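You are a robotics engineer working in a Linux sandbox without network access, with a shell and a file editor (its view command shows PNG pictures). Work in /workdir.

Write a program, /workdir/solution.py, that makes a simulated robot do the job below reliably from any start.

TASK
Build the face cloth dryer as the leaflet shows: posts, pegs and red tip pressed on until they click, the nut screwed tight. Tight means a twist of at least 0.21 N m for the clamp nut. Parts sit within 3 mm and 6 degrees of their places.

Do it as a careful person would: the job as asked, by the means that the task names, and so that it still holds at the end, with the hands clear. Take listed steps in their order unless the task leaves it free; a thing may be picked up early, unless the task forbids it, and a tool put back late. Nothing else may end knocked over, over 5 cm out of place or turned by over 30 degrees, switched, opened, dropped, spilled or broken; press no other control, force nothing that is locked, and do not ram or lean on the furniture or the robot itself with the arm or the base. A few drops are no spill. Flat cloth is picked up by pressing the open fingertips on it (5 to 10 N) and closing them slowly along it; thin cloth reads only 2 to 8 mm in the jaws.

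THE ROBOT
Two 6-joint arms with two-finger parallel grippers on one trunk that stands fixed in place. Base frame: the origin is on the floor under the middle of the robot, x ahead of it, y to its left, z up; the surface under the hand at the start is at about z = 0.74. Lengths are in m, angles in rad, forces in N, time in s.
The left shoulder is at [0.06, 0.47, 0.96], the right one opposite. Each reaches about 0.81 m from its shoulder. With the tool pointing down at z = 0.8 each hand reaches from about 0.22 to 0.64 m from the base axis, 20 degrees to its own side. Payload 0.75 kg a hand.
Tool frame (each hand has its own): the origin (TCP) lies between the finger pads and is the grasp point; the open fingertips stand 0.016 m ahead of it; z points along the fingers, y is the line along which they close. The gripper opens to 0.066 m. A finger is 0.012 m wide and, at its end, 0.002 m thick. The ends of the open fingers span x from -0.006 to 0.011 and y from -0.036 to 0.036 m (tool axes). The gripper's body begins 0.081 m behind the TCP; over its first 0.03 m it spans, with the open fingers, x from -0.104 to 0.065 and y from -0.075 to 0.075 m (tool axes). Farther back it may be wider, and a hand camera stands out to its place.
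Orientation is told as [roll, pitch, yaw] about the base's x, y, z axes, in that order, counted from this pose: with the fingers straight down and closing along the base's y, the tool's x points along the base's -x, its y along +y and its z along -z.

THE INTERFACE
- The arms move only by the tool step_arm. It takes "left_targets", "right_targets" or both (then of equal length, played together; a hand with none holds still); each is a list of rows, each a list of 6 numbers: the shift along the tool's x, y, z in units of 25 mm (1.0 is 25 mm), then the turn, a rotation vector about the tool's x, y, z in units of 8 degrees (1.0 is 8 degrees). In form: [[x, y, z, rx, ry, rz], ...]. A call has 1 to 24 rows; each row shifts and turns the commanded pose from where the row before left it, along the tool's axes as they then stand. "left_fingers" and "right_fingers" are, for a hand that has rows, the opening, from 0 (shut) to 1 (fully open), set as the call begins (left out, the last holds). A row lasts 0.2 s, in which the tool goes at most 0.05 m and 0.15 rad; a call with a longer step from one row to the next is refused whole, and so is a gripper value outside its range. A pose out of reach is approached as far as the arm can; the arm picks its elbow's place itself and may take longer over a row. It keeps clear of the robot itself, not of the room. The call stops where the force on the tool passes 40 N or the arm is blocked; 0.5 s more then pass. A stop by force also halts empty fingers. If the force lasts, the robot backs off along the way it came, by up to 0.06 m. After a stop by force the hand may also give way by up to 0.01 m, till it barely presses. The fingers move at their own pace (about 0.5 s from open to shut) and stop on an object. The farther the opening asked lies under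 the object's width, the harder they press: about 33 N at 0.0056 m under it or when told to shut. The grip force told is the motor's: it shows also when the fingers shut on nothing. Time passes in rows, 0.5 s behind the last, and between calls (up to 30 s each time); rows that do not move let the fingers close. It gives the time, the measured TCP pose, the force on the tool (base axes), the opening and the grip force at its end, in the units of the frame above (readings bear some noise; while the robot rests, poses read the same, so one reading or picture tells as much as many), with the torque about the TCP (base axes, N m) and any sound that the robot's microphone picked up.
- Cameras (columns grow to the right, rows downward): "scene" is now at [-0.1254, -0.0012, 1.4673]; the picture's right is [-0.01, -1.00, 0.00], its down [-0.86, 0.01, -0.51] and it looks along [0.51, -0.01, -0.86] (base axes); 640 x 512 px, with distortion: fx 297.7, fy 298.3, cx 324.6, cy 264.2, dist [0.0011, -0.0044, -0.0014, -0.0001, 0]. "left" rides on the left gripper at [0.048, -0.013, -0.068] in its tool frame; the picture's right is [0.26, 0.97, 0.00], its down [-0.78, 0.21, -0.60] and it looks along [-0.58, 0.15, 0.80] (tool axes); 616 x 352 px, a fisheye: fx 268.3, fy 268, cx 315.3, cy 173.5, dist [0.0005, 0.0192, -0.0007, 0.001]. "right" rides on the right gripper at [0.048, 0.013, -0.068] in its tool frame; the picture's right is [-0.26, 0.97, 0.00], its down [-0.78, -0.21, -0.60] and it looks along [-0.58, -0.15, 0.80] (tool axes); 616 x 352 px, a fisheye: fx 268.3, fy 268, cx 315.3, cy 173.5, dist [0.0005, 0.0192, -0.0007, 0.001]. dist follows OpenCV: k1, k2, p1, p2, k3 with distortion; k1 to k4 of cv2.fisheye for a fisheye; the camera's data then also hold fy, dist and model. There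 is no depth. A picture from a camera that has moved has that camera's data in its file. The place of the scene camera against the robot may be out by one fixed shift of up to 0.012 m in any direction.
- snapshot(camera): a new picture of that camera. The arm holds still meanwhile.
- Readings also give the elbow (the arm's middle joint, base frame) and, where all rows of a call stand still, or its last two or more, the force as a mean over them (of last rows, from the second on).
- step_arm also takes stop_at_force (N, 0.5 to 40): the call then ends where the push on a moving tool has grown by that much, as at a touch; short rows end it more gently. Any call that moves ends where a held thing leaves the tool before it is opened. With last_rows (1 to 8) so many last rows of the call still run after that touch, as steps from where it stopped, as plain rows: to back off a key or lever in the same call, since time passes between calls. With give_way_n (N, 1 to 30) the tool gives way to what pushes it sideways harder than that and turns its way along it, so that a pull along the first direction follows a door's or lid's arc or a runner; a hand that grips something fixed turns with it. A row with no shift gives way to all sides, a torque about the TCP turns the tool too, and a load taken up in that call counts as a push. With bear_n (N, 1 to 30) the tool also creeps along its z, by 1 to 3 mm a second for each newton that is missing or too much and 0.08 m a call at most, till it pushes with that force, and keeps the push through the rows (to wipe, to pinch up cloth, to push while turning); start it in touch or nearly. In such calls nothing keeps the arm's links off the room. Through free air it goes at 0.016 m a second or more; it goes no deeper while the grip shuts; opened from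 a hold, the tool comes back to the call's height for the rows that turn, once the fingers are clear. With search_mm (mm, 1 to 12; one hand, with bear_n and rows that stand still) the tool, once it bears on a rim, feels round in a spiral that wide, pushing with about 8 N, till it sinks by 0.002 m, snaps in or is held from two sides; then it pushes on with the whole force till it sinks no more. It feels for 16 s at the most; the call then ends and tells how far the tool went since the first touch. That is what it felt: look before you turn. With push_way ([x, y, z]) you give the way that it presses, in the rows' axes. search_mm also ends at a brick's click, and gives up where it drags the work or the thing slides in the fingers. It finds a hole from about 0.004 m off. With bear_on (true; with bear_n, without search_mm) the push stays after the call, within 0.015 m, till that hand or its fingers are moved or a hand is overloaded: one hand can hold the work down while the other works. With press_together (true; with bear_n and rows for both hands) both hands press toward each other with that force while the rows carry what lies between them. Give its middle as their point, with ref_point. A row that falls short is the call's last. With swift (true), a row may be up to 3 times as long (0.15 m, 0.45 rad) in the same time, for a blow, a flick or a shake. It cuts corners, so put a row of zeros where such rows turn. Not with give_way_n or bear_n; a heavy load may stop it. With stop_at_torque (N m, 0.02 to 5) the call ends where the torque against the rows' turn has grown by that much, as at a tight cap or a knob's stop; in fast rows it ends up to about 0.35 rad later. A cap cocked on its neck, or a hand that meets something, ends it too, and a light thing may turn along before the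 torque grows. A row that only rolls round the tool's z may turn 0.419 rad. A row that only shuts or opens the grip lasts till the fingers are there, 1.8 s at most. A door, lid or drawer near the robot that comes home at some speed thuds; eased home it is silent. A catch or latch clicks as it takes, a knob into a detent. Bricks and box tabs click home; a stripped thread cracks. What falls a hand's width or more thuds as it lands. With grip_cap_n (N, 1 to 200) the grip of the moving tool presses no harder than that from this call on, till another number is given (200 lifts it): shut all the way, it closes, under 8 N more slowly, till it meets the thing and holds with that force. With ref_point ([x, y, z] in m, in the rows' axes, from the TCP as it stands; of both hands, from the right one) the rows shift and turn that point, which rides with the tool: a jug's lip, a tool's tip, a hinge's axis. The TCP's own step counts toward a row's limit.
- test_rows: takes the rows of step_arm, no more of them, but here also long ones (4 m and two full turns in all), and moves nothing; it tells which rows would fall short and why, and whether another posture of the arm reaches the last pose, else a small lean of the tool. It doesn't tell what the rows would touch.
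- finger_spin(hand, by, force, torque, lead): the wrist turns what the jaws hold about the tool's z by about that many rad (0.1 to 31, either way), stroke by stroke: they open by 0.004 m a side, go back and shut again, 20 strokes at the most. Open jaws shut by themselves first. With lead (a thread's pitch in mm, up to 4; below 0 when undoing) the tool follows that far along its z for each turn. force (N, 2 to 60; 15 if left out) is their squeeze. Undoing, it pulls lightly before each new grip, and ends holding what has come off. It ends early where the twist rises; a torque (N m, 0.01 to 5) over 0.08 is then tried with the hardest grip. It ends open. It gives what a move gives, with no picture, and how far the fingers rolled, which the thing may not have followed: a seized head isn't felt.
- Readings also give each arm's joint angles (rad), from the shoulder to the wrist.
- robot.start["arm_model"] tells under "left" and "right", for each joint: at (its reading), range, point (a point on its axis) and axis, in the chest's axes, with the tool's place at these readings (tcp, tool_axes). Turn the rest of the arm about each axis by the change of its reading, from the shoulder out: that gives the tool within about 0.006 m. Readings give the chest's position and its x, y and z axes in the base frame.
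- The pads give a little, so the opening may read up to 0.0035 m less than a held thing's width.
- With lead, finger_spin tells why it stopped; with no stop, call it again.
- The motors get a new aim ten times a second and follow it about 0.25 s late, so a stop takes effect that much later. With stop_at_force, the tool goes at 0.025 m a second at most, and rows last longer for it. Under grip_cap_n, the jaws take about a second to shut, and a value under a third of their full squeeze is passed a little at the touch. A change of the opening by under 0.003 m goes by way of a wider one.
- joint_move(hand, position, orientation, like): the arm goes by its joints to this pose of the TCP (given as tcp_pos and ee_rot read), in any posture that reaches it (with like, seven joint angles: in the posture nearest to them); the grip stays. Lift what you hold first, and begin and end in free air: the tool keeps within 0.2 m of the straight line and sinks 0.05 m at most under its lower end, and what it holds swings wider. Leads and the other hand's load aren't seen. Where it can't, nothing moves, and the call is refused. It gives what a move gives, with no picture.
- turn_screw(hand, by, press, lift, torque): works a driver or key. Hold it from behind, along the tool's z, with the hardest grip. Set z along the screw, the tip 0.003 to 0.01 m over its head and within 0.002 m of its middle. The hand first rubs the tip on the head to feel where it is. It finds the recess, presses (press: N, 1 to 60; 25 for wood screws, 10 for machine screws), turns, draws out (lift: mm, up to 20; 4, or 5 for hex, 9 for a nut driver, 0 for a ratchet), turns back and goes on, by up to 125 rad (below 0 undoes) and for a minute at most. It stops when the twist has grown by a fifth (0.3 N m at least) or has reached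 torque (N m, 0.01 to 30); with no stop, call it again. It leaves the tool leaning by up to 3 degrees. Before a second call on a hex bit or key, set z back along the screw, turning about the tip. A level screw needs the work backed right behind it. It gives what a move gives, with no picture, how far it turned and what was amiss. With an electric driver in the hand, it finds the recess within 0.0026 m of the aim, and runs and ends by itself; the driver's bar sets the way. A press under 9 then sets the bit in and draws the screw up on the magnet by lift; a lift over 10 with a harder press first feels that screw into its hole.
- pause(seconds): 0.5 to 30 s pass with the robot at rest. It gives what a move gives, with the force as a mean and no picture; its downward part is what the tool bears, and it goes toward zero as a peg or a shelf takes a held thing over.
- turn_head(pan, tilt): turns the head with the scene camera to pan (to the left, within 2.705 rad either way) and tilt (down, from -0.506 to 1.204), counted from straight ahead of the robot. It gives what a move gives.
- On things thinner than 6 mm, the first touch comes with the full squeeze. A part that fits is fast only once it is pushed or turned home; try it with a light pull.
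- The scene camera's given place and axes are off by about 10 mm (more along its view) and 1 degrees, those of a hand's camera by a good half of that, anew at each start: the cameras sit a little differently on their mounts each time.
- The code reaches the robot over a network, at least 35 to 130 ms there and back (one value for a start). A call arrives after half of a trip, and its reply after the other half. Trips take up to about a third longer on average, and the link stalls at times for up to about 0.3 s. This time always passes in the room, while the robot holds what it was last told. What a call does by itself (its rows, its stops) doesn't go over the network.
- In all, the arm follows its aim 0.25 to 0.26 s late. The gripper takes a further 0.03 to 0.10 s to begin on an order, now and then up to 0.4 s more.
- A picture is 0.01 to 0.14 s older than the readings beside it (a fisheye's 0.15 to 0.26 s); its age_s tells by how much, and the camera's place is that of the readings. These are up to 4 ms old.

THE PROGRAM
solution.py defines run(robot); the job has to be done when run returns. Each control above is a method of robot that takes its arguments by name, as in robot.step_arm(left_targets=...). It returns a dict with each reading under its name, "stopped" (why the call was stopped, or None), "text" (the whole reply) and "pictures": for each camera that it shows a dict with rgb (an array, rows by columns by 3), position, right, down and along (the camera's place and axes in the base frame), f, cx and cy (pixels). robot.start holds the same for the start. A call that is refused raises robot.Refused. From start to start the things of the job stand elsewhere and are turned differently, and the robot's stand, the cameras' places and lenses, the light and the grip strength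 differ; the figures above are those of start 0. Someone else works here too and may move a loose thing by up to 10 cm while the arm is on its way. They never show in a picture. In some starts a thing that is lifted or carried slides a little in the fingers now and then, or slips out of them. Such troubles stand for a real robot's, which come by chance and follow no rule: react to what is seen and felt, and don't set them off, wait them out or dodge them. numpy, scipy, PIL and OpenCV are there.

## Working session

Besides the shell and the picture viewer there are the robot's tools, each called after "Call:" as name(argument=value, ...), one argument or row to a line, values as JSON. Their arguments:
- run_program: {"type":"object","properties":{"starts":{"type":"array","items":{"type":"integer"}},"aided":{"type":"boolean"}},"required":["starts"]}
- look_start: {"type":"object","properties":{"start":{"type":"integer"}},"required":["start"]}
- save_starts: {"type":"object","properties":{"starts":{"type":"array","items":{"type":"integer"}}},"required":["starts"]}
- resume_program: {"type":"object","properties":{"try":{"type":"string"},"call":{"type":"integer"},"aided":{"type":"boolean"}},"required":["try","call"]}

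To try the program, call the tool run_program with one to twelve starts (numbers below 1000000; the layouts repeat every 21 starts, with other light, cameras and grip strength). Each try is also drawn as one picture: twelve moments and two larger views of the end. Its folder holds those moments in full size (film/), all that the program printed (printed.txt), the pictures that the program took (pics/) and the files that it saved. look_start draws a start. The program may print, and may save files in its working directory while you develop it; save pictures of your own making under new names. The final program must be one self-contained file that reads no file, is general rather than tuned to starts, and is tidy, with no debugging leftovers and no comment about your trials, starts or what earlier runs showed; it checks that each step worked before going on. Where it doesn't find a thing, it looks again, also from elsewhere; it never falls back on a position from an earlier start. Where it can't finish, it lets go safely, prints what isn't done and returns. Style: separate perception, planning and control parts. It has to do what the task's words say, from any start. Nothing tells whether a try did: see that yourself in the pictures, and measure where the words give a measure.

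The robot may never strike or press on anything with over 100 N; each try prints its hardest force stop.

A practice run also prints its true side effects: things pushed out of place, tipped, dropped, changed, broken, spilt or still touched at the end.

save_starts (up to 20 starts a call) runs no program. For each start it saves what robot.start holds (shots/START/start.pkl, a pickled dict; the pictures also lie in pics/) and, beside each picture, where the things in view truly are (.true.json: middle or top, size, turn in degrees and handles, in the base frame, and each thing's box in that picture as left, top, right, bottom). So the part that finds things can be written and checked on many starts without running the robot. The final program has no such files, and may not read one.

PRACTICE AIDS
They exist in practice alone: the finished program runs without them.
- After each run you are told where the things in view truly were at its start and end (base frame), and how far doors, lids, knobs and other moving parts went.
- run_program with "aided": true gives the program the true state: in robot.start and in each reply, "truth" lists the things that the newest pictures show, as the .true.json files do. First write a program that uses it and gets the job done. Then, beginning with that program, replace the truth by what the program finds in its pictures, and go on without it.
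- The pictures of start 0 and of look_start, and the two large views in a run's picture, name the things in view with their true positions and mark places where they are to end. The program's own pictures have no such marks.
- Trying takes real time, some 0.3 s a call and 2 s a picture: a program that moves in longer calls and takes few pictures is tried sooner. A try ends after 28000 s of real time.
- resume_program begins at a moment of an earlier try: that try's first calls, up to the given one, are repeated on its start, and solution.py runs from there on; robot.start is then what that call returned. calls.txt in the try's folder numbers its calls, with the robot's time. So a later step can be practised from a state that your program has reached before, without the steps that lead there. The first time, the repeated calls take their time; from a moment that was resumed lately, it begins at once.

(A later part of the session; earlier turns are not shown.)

Call:
run_program(
  starts=[100,101,102,103,104,105,106,107,108,109],
)

```text
start 100: the program ran to its end; ended at 3565 s after 1915 calls; force stops 1, the hardest at 40 N; side effects: none; picture: runs/035_start100/film.png
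truly, at the start (base frame, m): dryer foot middle [0.557, -0.021, 0.758], turned 2.0 degrees; drip dish middle [0.681, 0.324, 0.756], turned -30.0 degrees; arm hub middle [0.379, 0.038, 0.758], turned -161.0 degrees; dryer arm middle [0.486, -0.548, 0.749], turned -106.0 degrees; dryer arm middle [0.563, -0.334, 0.759], turned -55.0 degrees; dryer arm middle [0.532, -0.534, 0.75], turned 98.0 degrees; dryer arm middle [0.511, -0.162, 0.745], turned 163.0 degrees; dryer arm middle [0.687, -0.445, 0.748], turned -95.0 degrees; dryer arm middle [0.465, -0.331, 0.753], turned 64.0 degrees; hub cover middle [0.503, 0.155, 0.756], turned 66.0 degrees; short post middle [0.468, 0.335, 0.814], turned -90.0 degrees; post coupler middle [0.482, 0.384, 0.764], turned -100.0 degrees; threaded post middle [0.468, 0.275, 0.829], turned -90.0 degrees; hanging peg middle [0.62, -0.222, 0.752], turned -152.0 degrees; hanging peg middle [0.339, -0.355, 0.751], turned -103.0 degrees; hanging peg middle [0.643, -0.322, 0.755], turned 94.0 degrees
truly, at the end (base frame, m): dryer foot middle [0.403, -0.145, 0.758], turned 1.0 degrees; drip dish middle [0.402, -0.144, 0.761], turned -64.0 degrees; arm hub middle [0.402, -0.145, 1.002], turned 179.0 degrees; dryer arm middle [0.366, -0.08, 1.007], turned 119.0 degrees; dryer arm middle [0.364, -0.21, 1.007], turned -121.0 degrees; dryer arm middle [0.327, -0.144, 1.007], turned 179.0 degrees; dryer arm middle [0.437, -0.212, 1.007], turned -64.0 degrees; dryer arm middle [0.441, -0.081, 1.007], turned 59.0 degrees; dryer arm middle [0.478, -0.147, 1.007], turned -1.0 degrees; hub cover middle [0.402, -0.146, 1.022], turned -42.0 degrees; short post middle [0.403, -0.145, 0.821], turned -60.0 degrees; post coupler middle [0.403, -0.145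, 0.89], turned 179.0 degrees; threaded post middle [0.402, -0.145, 0.973], turned -120.0 degrees; hanging peg middle [0.518, -0.204, 0.747], turned -100.0 degrees; hanging peg middle [0.273, -0.143, 1.01], turned 180.0 degrees; hanging peg middle [0.336, -0.257, 1.012], turned -121.0 degrees
trying again: the fingers missed the peg
trying again: the fingers missed the peg
trying again: the peg is not where it was seen
trying again: the peg could not be brought into a good grip
trying again: there is no free way for the right arm
trying again: there is no free way for the right arm
trying again: there is no free way for the right arm
trying again: there is no free way for the right arm
trying again: there is no free way for the right arm
trying again: there is no free way for the right arm
not done: peg (1 to go)

start 101: the program ran to its end; ended at 1674 s after 1040 calls; force stops 0; side effects: none; picture: runs/035_start101/film.png
truly, at the start (base frame, m): dryer foot middle [0.473, -0.018, 0.758], turned 85.0 degrees; drip dish middle [0.538, 0.387, 0.757], turned 80.0 degrees; arm hub middle [0.703, 0.134, 0.758], turned -70.0 degrees; dryer arm middle [0.293, -0.22, 0.745], turned 90.0 degrees; dryer arm middle [0.442, -0.156, 0.745], turned 178.0 degrees; dryer arm middle [0.519, -0.348, 0.753], turned 171.0 degrees; dryer arm middle [0.528, -0.233, 0.753], turned 5.0 degrees; dryer arm middle [0.354, -0.286, 0.753], turned 102.0 degrees; dryer arm middle [0.566, -0.424, 0.753], turned 166.0 degrees; hub cover middle [0.314, -0.038, 0.748], turned 8.0 degrees; short post middle [0.418, 0.385, 0.814], turned -90.0 degrees; post coupler middle [0.344, 0.108, 0.759], turned 92.0 degrees; threaded post middle [0.418, 0.325, 0.829], turned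 -90.0 degrees; hanging peg middle [0.635, -0.259, 0.751], turned 129.0 degrees; hanging peg middle [0.572, -0.346, 0.755], turned 74.0 degrees; hanging peg middle [0.416, -0.476, 0.75], turned 174.0 degrees
truly, at the end (base frame, m): dryer foot middle [0.332, 0.066, 0.758], turned 87.0 degrees; drip dish middle [0.331, 0.066, 0.761], turned 20.0 degrees; arm hub middle [0.331, 0.066, 1.002], turned -156.0 degrees; dryer arm middle [0.393, 0.022, 1.007], turned -35.0 degrees; dryer arm middle [0.322, -0.009, 1.007], turned -98.0 degrees; dryer arm middle [0.34, 0.14, 1.007], turned 84.0 degrees; dryer arm middle [0.263, 0.035, 1.007], turned -156.0 degrees; dryer arm middle [0.401, 0.096, 1.007], turned 24.0 degrees; dryer arm middle [0.271, 0.11, 1.007], turned 144.0 degrees; hub cover middle [0.331, 0.065, 1.022], turned 7.0 degrees; short post middle [0.332, 0.066, 0.821], turned -93.0 degrees; post coupler middle [0.332, 0.066, 0.89], turned 27.0 degrees; threaded post middle [0.332, 0.066, 0.973], turned -35.0 degrees; hanging peg middle [0.345, 0.195, 1.012], turned 84.0 degrees; hanging peg middle [0.314, -0.063, 1.011], turned -98.0 degrees; hanging peg middle [0.227, 0.142, 1.01], turned 146.0 degrees
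the dryer is built

start 102: the program ran to its end; ended at 1888 s after 1151 calls; force stops 0; side effects: none; picture: runs/035_start102/film.png
truly, at the start (base frame, m): dryer foot middle [0.362, -0.101, 0.758], turned 121.0 degrees; drip dish middle [0.587, 0.272, 0.757], turned 50.0 degrees; arm hub middle [0.42, 0.101, 0.766], turned -59.0 degrees; dryer arm middle [0.51, -0.483, 0.753], turned -64.0 degrees; dryer arm middle [0.528, -0.247, 0.75], turned 74.0 degrees; dryer arm middle [0.427, -0.383, 0.753], turned -125.0 degrees; dryer arm middle [0.438, -0.565, 0.745], turned 9.0 degrees; dryer arm middle [0.541, -0.352, 0.766], turned -90.0 degrees; dryer arm middle [0.475, -0.287, 0.753], turned -109.0 degrees; hub cover middle [0.609, -0.096, 0.748], turned 134.0 degrees; short post middle [0.418, 0.285, 0.814], turned -90.0 degrees; post coupler middle [0.263, 0.07, 0.759], turned 163.0 degrees; threaded post middle [0.418, 0.225, 0.829], turned -90.0 degrees; hanging peg middle [0.474, -0.425, 0.755], turned 95.0 degrees; hanging peg middle [0.451, -0.499, 0.78], turned -63.0 degrees; hanging peg middle [0.432, -0.222, 0.747], turned -115.0 degrees
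truly, at the end (base frame, m): dryer foot middle [0.362, -0.101, 0.758], turned 121.0 degrees; drip dish middle [0.361, -0.1, 0.761], turned -2.0 degrees; arm hub middle [0.362, -0.101, 1.002], turned -60.0 degrees; dryer arm middle [0.437, -0.102, 1.007], turned -1.0 degrees; dryer arm middle [0.399, -0.035, 1.007], turned 61.0 degrees; dryer arm middle [0.399, -0.165, 1.007], turned -60.0 degrees; dryer arm middle [0.324, -0.035, 1.007], turned 120.0 degrees; dryer arm middle [0.324, -0.165, 1.007], turned -120.0 degrees; dryer arm middle [0.286, -0.099, 1.007], turned 178.0 degrees; hub cover middle [0.361, -0.101, 1.022], turned 112.0 degrees; short post middle [0.362, -0.101, 0.821], turned 61.0 degrees; post coupler middle [0.362, -0.101, 0.89], turned -59.0 degrees; threaded post middle [0.362, -0.101, 0.973], turned 121.0 degrees; hanging peg middle [0.297, -0.213, 1.011], turned -121.0 degrees; hanging peg middle [0.427, -0.213, 1.01], turned -60.0 degrees; hanging peg middle [0.425, 0.013, 1.011], turned 60.0 degrees
trying again: the fingers missed the nut
trying again: the nut is not where it was seen
a view is left out: there is no free way for the right arm
trying again: the hands cannot meet to pass the peg
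the dryer is built

start 103: the program did not end by itself; ended at 1924 s after 1189 calls; force stops 0; side effects: none; picture: runs/035_start103/film.png
truly, at the start (base frame, m): dryer foot middle [0.593, -0.015, 0.758], turned -90.0 degrees; drip dish middle [0.711, 0.346, 0.757], turned 117.0 degrees; arm hub middle [0.702, 0.145, 0.765], turned -80.0 degrees; dryer arm middle [0.39, -0.256, 0.748], turned 92.0 degrees; dryer arm middle [0.485, -0.252, 0.766], turned -90.0 degrees; dryer arm middle [0.569, -0.085, 0.757], turned 55.0 degrees; dryer arm middle [0.528, -0.353, 0.753], turned -163.0 degrees; dryer arm middle [0.641, -0.252, 0.766], turned -90.0 degrees; dryer arm middle [0.531, -0.164, 0.751], turned -43.0 degrees; hub cover middle [0.415, 0.252, 0.756], turned -139.0 degrees; short post middle [0.518, 0.385, 0.814], turned -90.0 degrees; post coupler middle [0.455, 0.072, 0.759], turned -171.0 degrees; threaded post middle [0.518, 0.325, 0.829], turned -90.0 degrees; hanging peg middle [0.518, -0.285, 0.755], turned 147.0 degrees; hanging peg middle [0.713, -0.329, 0.755], turned -167.0 degrees; hanging peg middle [0.466, -0.423, 0.755], turned -84.0 degrees
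truly, at the end (base frame, m): dryer foot middle [0.419, -0.102, 0.758], turned -91.0 degrees; drip dish middle [0.419, -0.102, 0.761], turned 52.0 degrees; arm hub middle [0.418, -0.102, 1.002], turned -102.0 degrees; dryer arm middle [0.474, -0.152, 1.007], turned -42.0 degrees; dryer arm middle [0.347, -0.124, 1.007], turned -162.0 degrees; dryer arm middle [0.363, -0.051, 1.007], turned 138.0 degrees; dryer arm middle [0.49, -0.079, 1.007], turned 18.0 degrees; dryer arm middle [0.401, -0.175, 1.007], turned -104.0 degrees; dryer arm middle [0.435, -0.028, 1.007], turned 77.0 degrees; hub cover middle [0.418, -0.102, 1.022], turned 96.0 degrees; short post middle [0.419, -0.102, 0.821], turned -151.0 degrees; post coupler middle [0.419, -0.102, 0.89], turned 145.0 degrees; threaded post middle [0.418, -0.102, 0.973], turned 141.0 degrees; hanging peg middle [0.516, -0.289, 0.755], turned 148.0 degrees; hanging peg middle [0.711, -0.328, 0.755], turned -166.0 degrees; hanging peg middle [0.322, -0.014, 1.011], turned 139.0 degrees
trying again: the coupler is not where it was seen
trying again: the peg is not where it was seen
trying again: the peg is not where it was seen

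start 104: the program ran to its end; ended at 3189 s after 1864 calls; force stops 0; side effects: dryer peg0 on the floor; picture: runs/035_start104/film.png
truly, at the start (base frame, m): dryer foot middle [0.556, 0.029, 0.758], turned -93.0 degrees; drip dish middle [0.57, 0.443, 0.756], turned -78.0 degrees; arm hub middle [0.617, 0.28, 0.766], turned -24.0 degrees; dryer arm middle [0.447, -0.143, 0.745], turned -11.0 degrees; dryer arm middle [0.698, -0.325, 0.745], turned -82.0 degrees; dryer arm middle [0.38, -0.458, 0.745], turned -8.0 degrees; dryer arm middle [0.337, -0.094, 0.745], turned 60.0 degrees; dryer arm middle [0.459, -0.258, 0.753], turned 95.0 degrees; dryer arm middle [0.384, -0.326, 0.76], turned -100.0 degrees; hub cover middle [0.483, 0.243, 0.756], turned -9.0 degrees; short post middle [0.46, 0.392, 0.814], turned -90.0 degrees; post coupler middle [0.337, 0.192, 0.765], turned -9.0 degrees; threaded post middle [0.46, 0.332, 0.829], turned -90.0 degrees; hanging peg middle [0.312, -0.392, 0.745], turned -34.0 degrees; hanging peg middle [0.553, -0.348, 0.755], turned 33.0 degrees; hanging peg middle [0.389, -0.14, 0.747], turned -118.0 degrees
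truly, at the end (base frame, m): dryer foot middle [0.383, -0.109, 0.758], turned -103.0 degrees; drip dish middle [0.383, -0.109, 0.761], turned 118.0 degrees; arm hub middle [0.383, -0.109, 1.002], turned -41.0 degrees; dryer arm middle [0.326, -0.059, 1.007], turned 139.0 degrees; dryer arm middle [0.397, -0.035, 1.007], turned 79.0 degrees; dryer arm middle [0.368, -0.183, 1.007], turned -101.0 degrees; dryer arm middle [0.311, -0.133, 1.007], turned -162.0 degrees; dryer arm middle [0.439, -0.159, 1.007], turned -41.0 degrees; dryer arm middle [0.454, -0.085, 1.007], turned 19.0 degrees; hub cover middle [0.383, -0.109, 1.022], turned -149.0 degrees; short post middle [0.383, -0.109, 0.821], turned -42.0 degrees; post coupler middle [0.383, -0.109, 0.89], turned 79.0 degrees; threaded post middle [0.383, -0.109, 0.973], turned -40.0 degrees; hanging peg middle [0.408, 0.018, 1.01], turned 80.0 degrees; hanging peg middle [0.357, -0.237, 1.01], turned -102.0 degrees; hanging peg middle [0.259, -0.15, 1.011], turned -161.0 degrees
trying again: the arm is not where it was seen
trying again: the arm has turned in the fingers
trying again: the arm has turned in the fingers
trying again: the arm cannot be joined as it lies in the fingers
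trying again: the fingers missed the arm
trying again: the nut is not where it was seen
trying again: the peg is not where it was seen
trying again: the peg cannot be joined as it lies in the fingers
trying again: no peg is to be found
trying again: no peg is to be found
trying again: no peg is to be found
trying again: no peg is to be found
trying again: no peg is to be found
trying again: no peg is to be found
trying again: no peg is to be found
trying again: no peg is to be found
trying again: no peg is to be found
trying again: no peg is to be found
trying again: no peg is to be found
trying again: no peg is to be found
not done: peg (1 to go)

start 105: the program ran to its end; ended at 2416 s after 1442 calls; force stops 0; side effects: none; picture: runs/035_start105/film.png
truly, at the start (base frame, m): dryer foot middle [0.587, -0.046, 0.758], turned -85.0 degrees; drip dish middle [0.577, 0.288, 0.757], turned 2.0 degrees; arm hub middle [0.663, 0.113, 0.766], turned 81.0 degrees; dryer arm middle [0.403, -0.279, 0.753], turned -86.0 degrees; dryer arm middle [0.343, -0.253, 0.745], turned 91.0 degrees; dryer arm middle [0.451, -0.291, 0.753], turned 148.0 degrees; dryer arm middle [0.319, -0.477, 0.742], turned -56.0 degrees; dryer arm middle [0.621, -0.257, 0.753], turned -68.0 degrees; dryer arm middle [0.404, -0.095, 0.745], turned -131.0 degrees; hub cover middle [0.467, 0.147, 0.756], turned 58.0 degrees; short post middle [0.468, 0.335, 0.814], turned -90.0 degrees; post coupler middle [0.416, 0.026, 0.759], turned -106.0 degrees; threaded post middle [0.468, 0.275, 0.829], turned -90.0 degrees; hanging peg middle [0.628, -0.379, 0.755], turned 73.0 degrees; hanging peg middle [0.558, -0.197, 0.747], turned 14.0 degrees; hanging peg middle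 [0.625, -0.2, 0.747], turned 67.0 degrees
truly, at the end (base frame, m): dryer foot middle [0.403, -0.138, 0.758], turned -85.0 degrees; drip dish middle [0.403, -0.138, 0.761], turned 53.0 degrees; arm hub middle [0.403, -0.137, 1.002], turned -140.0 degrees; dryer arm middle [0.46, -0.089, 1.007], turned 40.0 degrees; dryer arm middle [0.416, -0.211, 1.007], turned -80.0 degrees; dryer arm middle [0.389, -0.063, 1.007], turned 100.0 degrees; dryer arm middle [0.345, -0.186, 1.007], turned -140.0 degrees; dryer arm middle [0.332, -0.111, 1.007], turned 160.0 degrees; dryer arm middle [0.472, -0.165, 1.007], turned -22.0 degrees; hub cover middle [0.402, -0.138, 1.022], turned 23.0 degrees; short post middle [0.403, -0.138, 0.821], turned -142.0 degrees; post coupler middle [0.403, -0.138, 0.89], turned -142.0 degrees; threaded post middle [0.403, -0.138, 0.973], turned -19.0 degrees; hanging peg middle [0.523, -0.185, 1.011], turned -22.0 degrees; hanging peg middle [0.426, -0.265, 1.011], turned -80.0 degrees; hanging peg middle [0.304, -0.221, 1.01], turned -138.0 degrees
trying again: the fingers missed the arm
trying again: the peg is not seen in the right hand
trying again: the peg is not seen in the left hand
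trying again: the peg is not seen in the left hand
trying again: the peg cannot be joined as it lies in the fingers
the dryer is built

start 106: the program ran to its end; ended at 1969 s after 1184 calls; force stops 2, the hardest at 40 N; side effects: none; picture: runs/035_start106/film.png
truly, at the start (base frame, m): dryer foot middle [0.544, 0.009, 0.758], turned 3.0 degrees; drip dish middle [0.59, 0.368, 0.757], turned 177.0 degrees; arm hub middle [0.351, 0.292, 0.766], turned -178.0 degrees; dryer arm middle [0.413, -0.464, 0.748], turned 2.0 degrees; dryer arm middle [0.476, -0.164, 0.745], turned -173.0 degrees; dryer arm middle [0.646, -0.257, 0.745], turned -85.0 degrees; dryer arm middle [0.536, -0.345, 0.753], turned 138.0 degrees; dryer arm middle [0.683, 0.106, 0.745], turned -80.0 degrees; dryer arm middle [0.569, -0.253, 0.753], turned 16.0 degrees; hub cover middle [0.385, 0.159, 0.756], turned -133.0 degrees; short post middle [0.418, 0.385, 0.814], turned -90.0 degrees; post coupler middle [0.327, -0.064, 0.759], turned 98.0 degrees; threaded post middle [0.418, 0.325, 0.829], turned -90.0 degrees; hanging peg middle [0.504, -0.207, 0.78], turned -60.0 degrees; hanging peg middle [0.359, -0.245, 0.755], turned 133.0 degrees; hanging peg middle [0.603, -0.45, 0.754], turned 25.0 degrees
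truly, at the end (base frame, m): dryer foot middle [0.333, 0.066, 0.758], turned -4.0 degrees; drip dish middle [0.332, 0.066, 0.761], turned 139.0 degrees; arm hub middle [0.333, 0.066, 1.002], turned 176.0 degrees; dryer arm middle [0.3, 0.134, 1.007], turned 115.0 degrees; dryer arm middle [0.364, -0.002, 1.007], turned -65.0 degrees; dryer arm middle [0.375, 0.128, 1.007], turned 56.0 degrees; dryer arm middle [0.29, 0.004, 1.007], turned -124.0 degrees; dryer arm middle [0.408, 0.06, 1.007], turned -4.0 degrees; dryer arm middle [0.258, 0.072, 1.007], turned 176.0 degrees; hub cover middle [0.333, 0.066, 1.022], turned -35.0 degrees; short post middle [0.333, 0.066, 0.821], turned -64.0 degrees; post coupler middle [0.333, 0.066, 0.89], turned 116.0 degrees; threaded post middle [0.333, 0.066, 0.973], turned -4.0 degrees; hanging peg middle [0.259, -0.041, 1.011], turned -124.0 degrees; hanging peg middle [0.276, 0.183, 1.011], turned 116.0 degrees; hanging peg middle [0.406, 0.173, 1.011], turned 56.0 degrees
trying again: the nut is not where it was seen
trying again: the left hand is blocked
trying again: the arm cannot be joined as it lies in the fingers
trying again: no hand can bring the arm to its place
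trying again: no hand can bring the arm to its place
trying again: no hand can bring the arm to its place
a view is left out: there is no free way for the right arm
trying again: the peg is not where it was seen
trying again: the peg is not where it was seen
the dryer is built

start 107: the program ran to its end; ended at 1875 s after 1118 calls; force stops 0; side effects: none; picture: runs/035_start107/film.png
truly, at the start (base frame, m): dryer foot middle [0.493, -0.015, 0.758], turned -90.0 degrees; drip dish middle [0.627, 0.374, 0.757], turned 7.0 degrees; arm hub middle [0.662, 0.069, 0.758], turned 69.0 degrees; dryer arm middle [0.367, -0.32, 0.753], turned -81.0 degrees; dryer arm middle [0.349, -0.036, 0.745], turned -66.0 degrees; dryer arm middle [0.532, -0.345, 0.753], turned 151.0 degrees; dryer arm middle [0.462, -0.198, 0.753], turned -55.0 degrees; dryer arm middle [0.333, -0.159, 0.745], turned -178.0 degrees; dryer arm middle [0.279, -0.27, 0.745], turned -78.0 degrees; hub cover middle [0.603, 0.19, 0.756], turned 176.0 degrees; short post middle [0.418, 0.385, 0.814], turned -90.0 degrees; post coupler middle [0.281, 0.248, 0.759], turned 131.0 degrees; threaded post middle [0.418, 0.325, 0.829], turned -90.0 degrees; hanging peg middle [0.499, -0.423, 0.755], turned 74.0 degrees; hanging peg middle [0.471, -0.151, 0.747], turned 29.0 degrees; hanging peg middle [0.617, -0.276, 0.755], turned -131.0 degrees
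truly, at the end (base frame, m): dryer foot middle [0.333, 0.069, 0.758], turned -89.0 degrees; drip dish middle [0.332, 0.07, 0.761], turned -52.0 degrees; arm hub middle [0.332, 0.07, 1.002], turned 91.0 degrees; dryer arm middle [0.332, 0.144, 1.007], turned 91.0 degrees; dryer arm middle [0.333, -0.006, 1.007], turned -90.0 degrees; dryer arm middle [0.396, 0.109, 1.007], turned 32.0 degrees; dryer arm middle [0.397, 0.032, 1.007], turned -31.0 degrees; dryer arm middle [0.267, 0.106, 1.007], turned 151.0 degrees; dryer arm middle [0.267, 0.031, 1.007], turned -149.0 degrees; hub cover middle [0.332, 0.07, 1.022], turned 163.0 degrees; short post middle [0.333, 0.069, 0.821], turned -89.0 degrees; post coupler middle [0.333, 0.069, 0.89], turned 90.0 degrees; threaded post middle [0.333, 0.069, 0.973], turned 91.0 degrees; hanging peg middle [0.333, -0.061, 1.011], turned -88.0 degrees; hanging peg middle [0.219, 0.133, 1.011], turned 151.0 degrees; hanging peg middle [0.443, 0.137, 1.01], turned 31.0 degrees
the nut has slipped in the left hand
a view is left out: there is no free way for the right arm
a view is left out: there is no free way for the right arm
the dryer is built

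start 108: the program ran to its end; ended at 2093 s after 1208 calls; force stops 0; side effects: none; picture: runs/035_start108/film.png
truly, at the start (base frame, m): dryer foot middle [0.512, -0.068, 0.758], turned -89.0 degrees; drip dish middle [0.542, 0.365, 0.757], turned 140.0 degrees; arm hub middle [0.64, 0.087, 0.763], turned -152.0 degrees; dryer arm middle [0.298, -0.425, 0.751], turned -128.0 degrees; dryer arm middle [0.444, -0.306, 0.753], turned -119.0 degrees; dryer arm middle [0.347, -0.115, 0.745], turned -125.0 degrees; dryer arm middle [0.643, -0.395, 0.748], turned -81.0 degrees; dryer arm middle [0.599, -0.254, 0.766], turned -156.0 degrees; dryer arm middle [0.336, -0.207, 0.75], turned 50.0 degrees; hub cover middle [0.41, 0.08, 0.753], turned -5.0 degrees; short post middle [0.418, 0.335, 0.814], turned -90.0 degrees; post coupler middle [0.287, 0.088, 0.759], turned -39.0 degrees; threaded post middle [0.418, 0.275, 0.829], turned -90.0 degrees; hanging peg middle [0.355, -0.474, 0.755], turned -125.0 degrees; hanging peg middle [0.271, -0.369, 0.747], turned -51.0 degrees; hanging peg middle [0.548, -0.473, 0.755], turned -40.0 degrees
truly, at the end (base frame, m): dryer foot middle [0.354, -0.108, 0.758], turned -88.0 degrees; drip dish middle [0.354, -0.108, 0.761], turned -11.0 degrees; arm hub middle [0.354, -0.108, 1.002], turned -149.0 degrees; dryer arm middle [0.289, -0.069, 1.007], turned 147.0 degrees; dryer arm middle [0.419, -0.146, 1.007], turned -30.0 degrees; dryer arm middle [0.354, -0.183, 1.007], turned -89.0 degrees; dryer arm middle [0.418, -0.07, 1.007], turned 31.0 degrees; dryer arm middle [0.288, -0.144, 1.007], turned -153.0 degrees; dryer arm middle [0.353, -0.033, 1.007], turned 90.0 degrees; hub cover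 middle [0.354, -0.109, 1.022], turned 44.0 degrees; short post middle [0.354, -0.108, 0.821], turned -28.0 degrees; post coupler middle [0.354, -0.108, 0.89], turned -88.0 degrees; threaded post middle [0.354, -0.108, 0.973], turned 152.0 degrees; hanging peg middle [0.465, -0.042, 1.011], turned 30.0 degrees; hanging peg middle [0.466, -0.173, 1.011], turned -29.0 degrees; hanging peg middle [0.24, -0.171, 1.012], turned -136.0 degrees
trying again: the arm is not where it was seen
trying again: there is no free way for the left arm
trying again: there is no free way for the left arm
trying again: there is no free way for the left arm
a view is left out: there is no free way for the right arm
the dryer is built

start 109: the program ran to its end; ended at 2126 s after 1261 calls; force stops 0; side effects: none; picture: runs/035_start109/film.png
truly, at the start (base frame, m): dryer foot middle [0.51, -0.103, 0.758], turned -88.0 degrees; drip dish middle [0.596, 0.273, 0.757], turned -176.0 degrees; arm hub middle [0.604, 0.056, 0.766], turned 157.0 degrees; dryer arm middle [0.346, -0.134, 0.745], turned 107.0 degrees; dryer arm middle [0.304, -0.319, 0.753], turned -37.0 degrees; dryer arm middle [0.522, -0.521, 0.753], turned -79.0 degrees; dryer arm middle [0.289, -0.45, 0.745], turned -80.0 degrees; dryer arm middle [0.343, -0.371, 0.753], turned 3.0 degrees; dryer arm middle [0.44, -0.253, 0.745], turned -154.0 degrees; hub cover middle [0.331, 0.0, 0.748], turned 123.0 degrees; short post middle [0.418, 0.285, 0.814], turned -90.0 degrees; post coupler middle [0.322, 0.375, 0.759], turned 121.0 degrees; threaded post middle [0.418, 0.225, 0.829], turned -90.0 degrees; hanging peg middle [0.27, -0.167, 0.747], turned -39.0 degrees; hanging peg middle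 [0.357, -0.528, 0.755], turned 76.0 degrees; hanging peg middle [0.545, -0.448, 0.755], turned 82.0 degrees
truly, at the end (base frame, m): dryer foot middle [0.328, -0.079, 0.758], turned -90.0 degrees; drip dish middle [0.328, -0.079, 0.761], turned 143.0 degrees; arm hub middle [0.328, -0.079, 1.002], turned 147.0 degrees; dryer arm middle [0.391, -0.121, 1.007], turned -33.0 degrees; dryer arm middle [0.261, -0.113, 1.007], turned -153.0 degrees; dryer arm middle [0.395, -0.045, 1.007], turned 27.0 degrees; dryer arm middle [0.332, -0.005, 1.007], turned 87.0 degrees; dryer arm middle [0.324, -0.155, 1.007], turned -92.0 degrees; dryer arm middle [0.265, -0.038, 1.007], turned 146.0 degrees; hub cover middle [0.327, -0.08, 1.022], turned -166.0 degrees; short post middle [0.328, -0.079, 0.821], turned -90.0 degrees; post coupler middle [0.328, -0.079, 0.89], turned -150.0 degrees; threaded post middle [0.328, -0.079, 0.973], turned 148.0 degrees; hanging peg middle [0.335, 0.05, 1.011], turned 88.0 degrees; hanging peg middle [0.322, -0.209, 1.011], turned -93.0 degrees; hanging peg middle [0.212, -0.138, 1.01], turned -153.0 degrees
trying again: the red tip is not where it was seen
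trying again: the dish and the foot are not seen as expected
trying again: the peg is not where it was seen
the dryer is built
```

```bash
cd /workdir/runs; for d in 035_start*; do echo $d $(stat -c '%w' $d | cut -c12-19) $(ls -l --time-style=+%H:%M $d | awk 'NR>1{printf "%s@%s ",$7,$6}') $(ls $d/pics | wc -l); done; for d in 034_start* 030_start* 031_start*; do echo $d $(stat -c '%w' $d/notes.txt 2>/dev/null| cut -c12-19) $(stat -c '%y' $d/calls.txt | cut -c12-19) $(wc -l < $d/calls.txt); done; cat 035_start103/printed.txt; tail -12 035_start103/calls.txt | cut -c1-200; free -m; dmesg 2>/dev/null | tail -5
```

```text
035_start100 02:07:14 calls.txt@00:00 film@03:39 film.png@00:00 pics@03:36 printed.txt@03:37 solution.py@02:07 854
035_start101 02:07:58 calls.txt@00:00 film@03:05 film.png@00:00 pics@03:04 printed.txt@03:04 solution.py@02:07 476
035_start102 02:07:11 calls.txt@00:00 film@03:09 film.png@00:00 pics@03:08 printed.txt@03:08 solution.py@02:07 500
035_start103 02:06:26 calls.txt@00:00 film@03:08 film.png@00:00 pics@03:06 printed.txt@03:06 solution.py@02:06 516
035_start104 02:07:56 calls.txt@00:00 film@03:29 film.png@00:00 pics@03:27 printed.txt@03:27 solution.py@02:07 954
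035_start105 02:07:11 calls.txt@00:00 film@03:18 film.png@00:00 pics@03:16 printed.txt@03:16 solution.py@02:07 584
035_start106 02:07:13 calls.txt@00:00 film@03:12 film.png@00:00 pics@03:10 printed.txt@03:10 solution.py@02:07 542
035_start107 02:06:26 calls.txt@00:00 film@03:12 film.png@00:00 pics@03:10 printed.txt@03:10 solution.py@02:06 484
035_start108 02:06:26 calls.txt@00:00 film@03:13 film.png@00:00 pics@03:11 printed.txt@03:12 solution.py@02:06 516
035_start109 02:06:25 calls.txt@00:00 film@03:12 film.png@00:00 pics@03:10 printed.txt@03:10 solution.py@02:06 554
034_start67 00:19:56 00:00:00 1204
034_start70 00:20:33 00:00:00 1282
034_start71 00:20:54 00:00:00 1525
034_start73 00:20:32 00:00:00 1916
034_start75 00:20:01 00:00:00 1511
034_start76 00:20:29 00:00:00 1735
034_start77 00:20:56 00:00:00 1267
034_start78 00:20:02 00:00:00 1340
034_start80 00:20:29 00:00:00 1115
034_start81 00:19:58 00:00:00 1265
030_start15 00:00:00 1221
031_start16 18:38:28 00:00:00 1598
031_start17 18:37:23 00:00:00 1141
031_start18 18:37:21 00:00:00 1163
031_start19 18:38:02 00:00:00 1461
031_start22 18:37:17 00:00:00 951
031_start33 18:37:53 00:00:00 1699
031_start34 18:37:23 00:00:00 1052
031_start35 18:37:57 00:00:00 1347
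031_start36 18:38:02 00:00:00 860
trying again: the coupler is not where it was seen
trying again: the peg is not where it was seen
trying again: the peg is not where it was seen
1178 1899.5 s step_arm
1179 1899.5 s snapshot
1180 1905.0 s step_arm
1181 1906.6 s step_arm
1182 1906.7 s snapshot
1183 1910.3 s step_arm
1184 1910.4 s snapshot
1185 1915.8 s step_arm
1186 1920.8 s step_arm
1187 1920.8 s snapshot
1188 1923.8 s step_arm
1189 1923.9 s snapshot
               total        used        free      shared  buff/cache   available
Mem:            3984         371        3623          13         227        3612
Swap:              0           0           0
```

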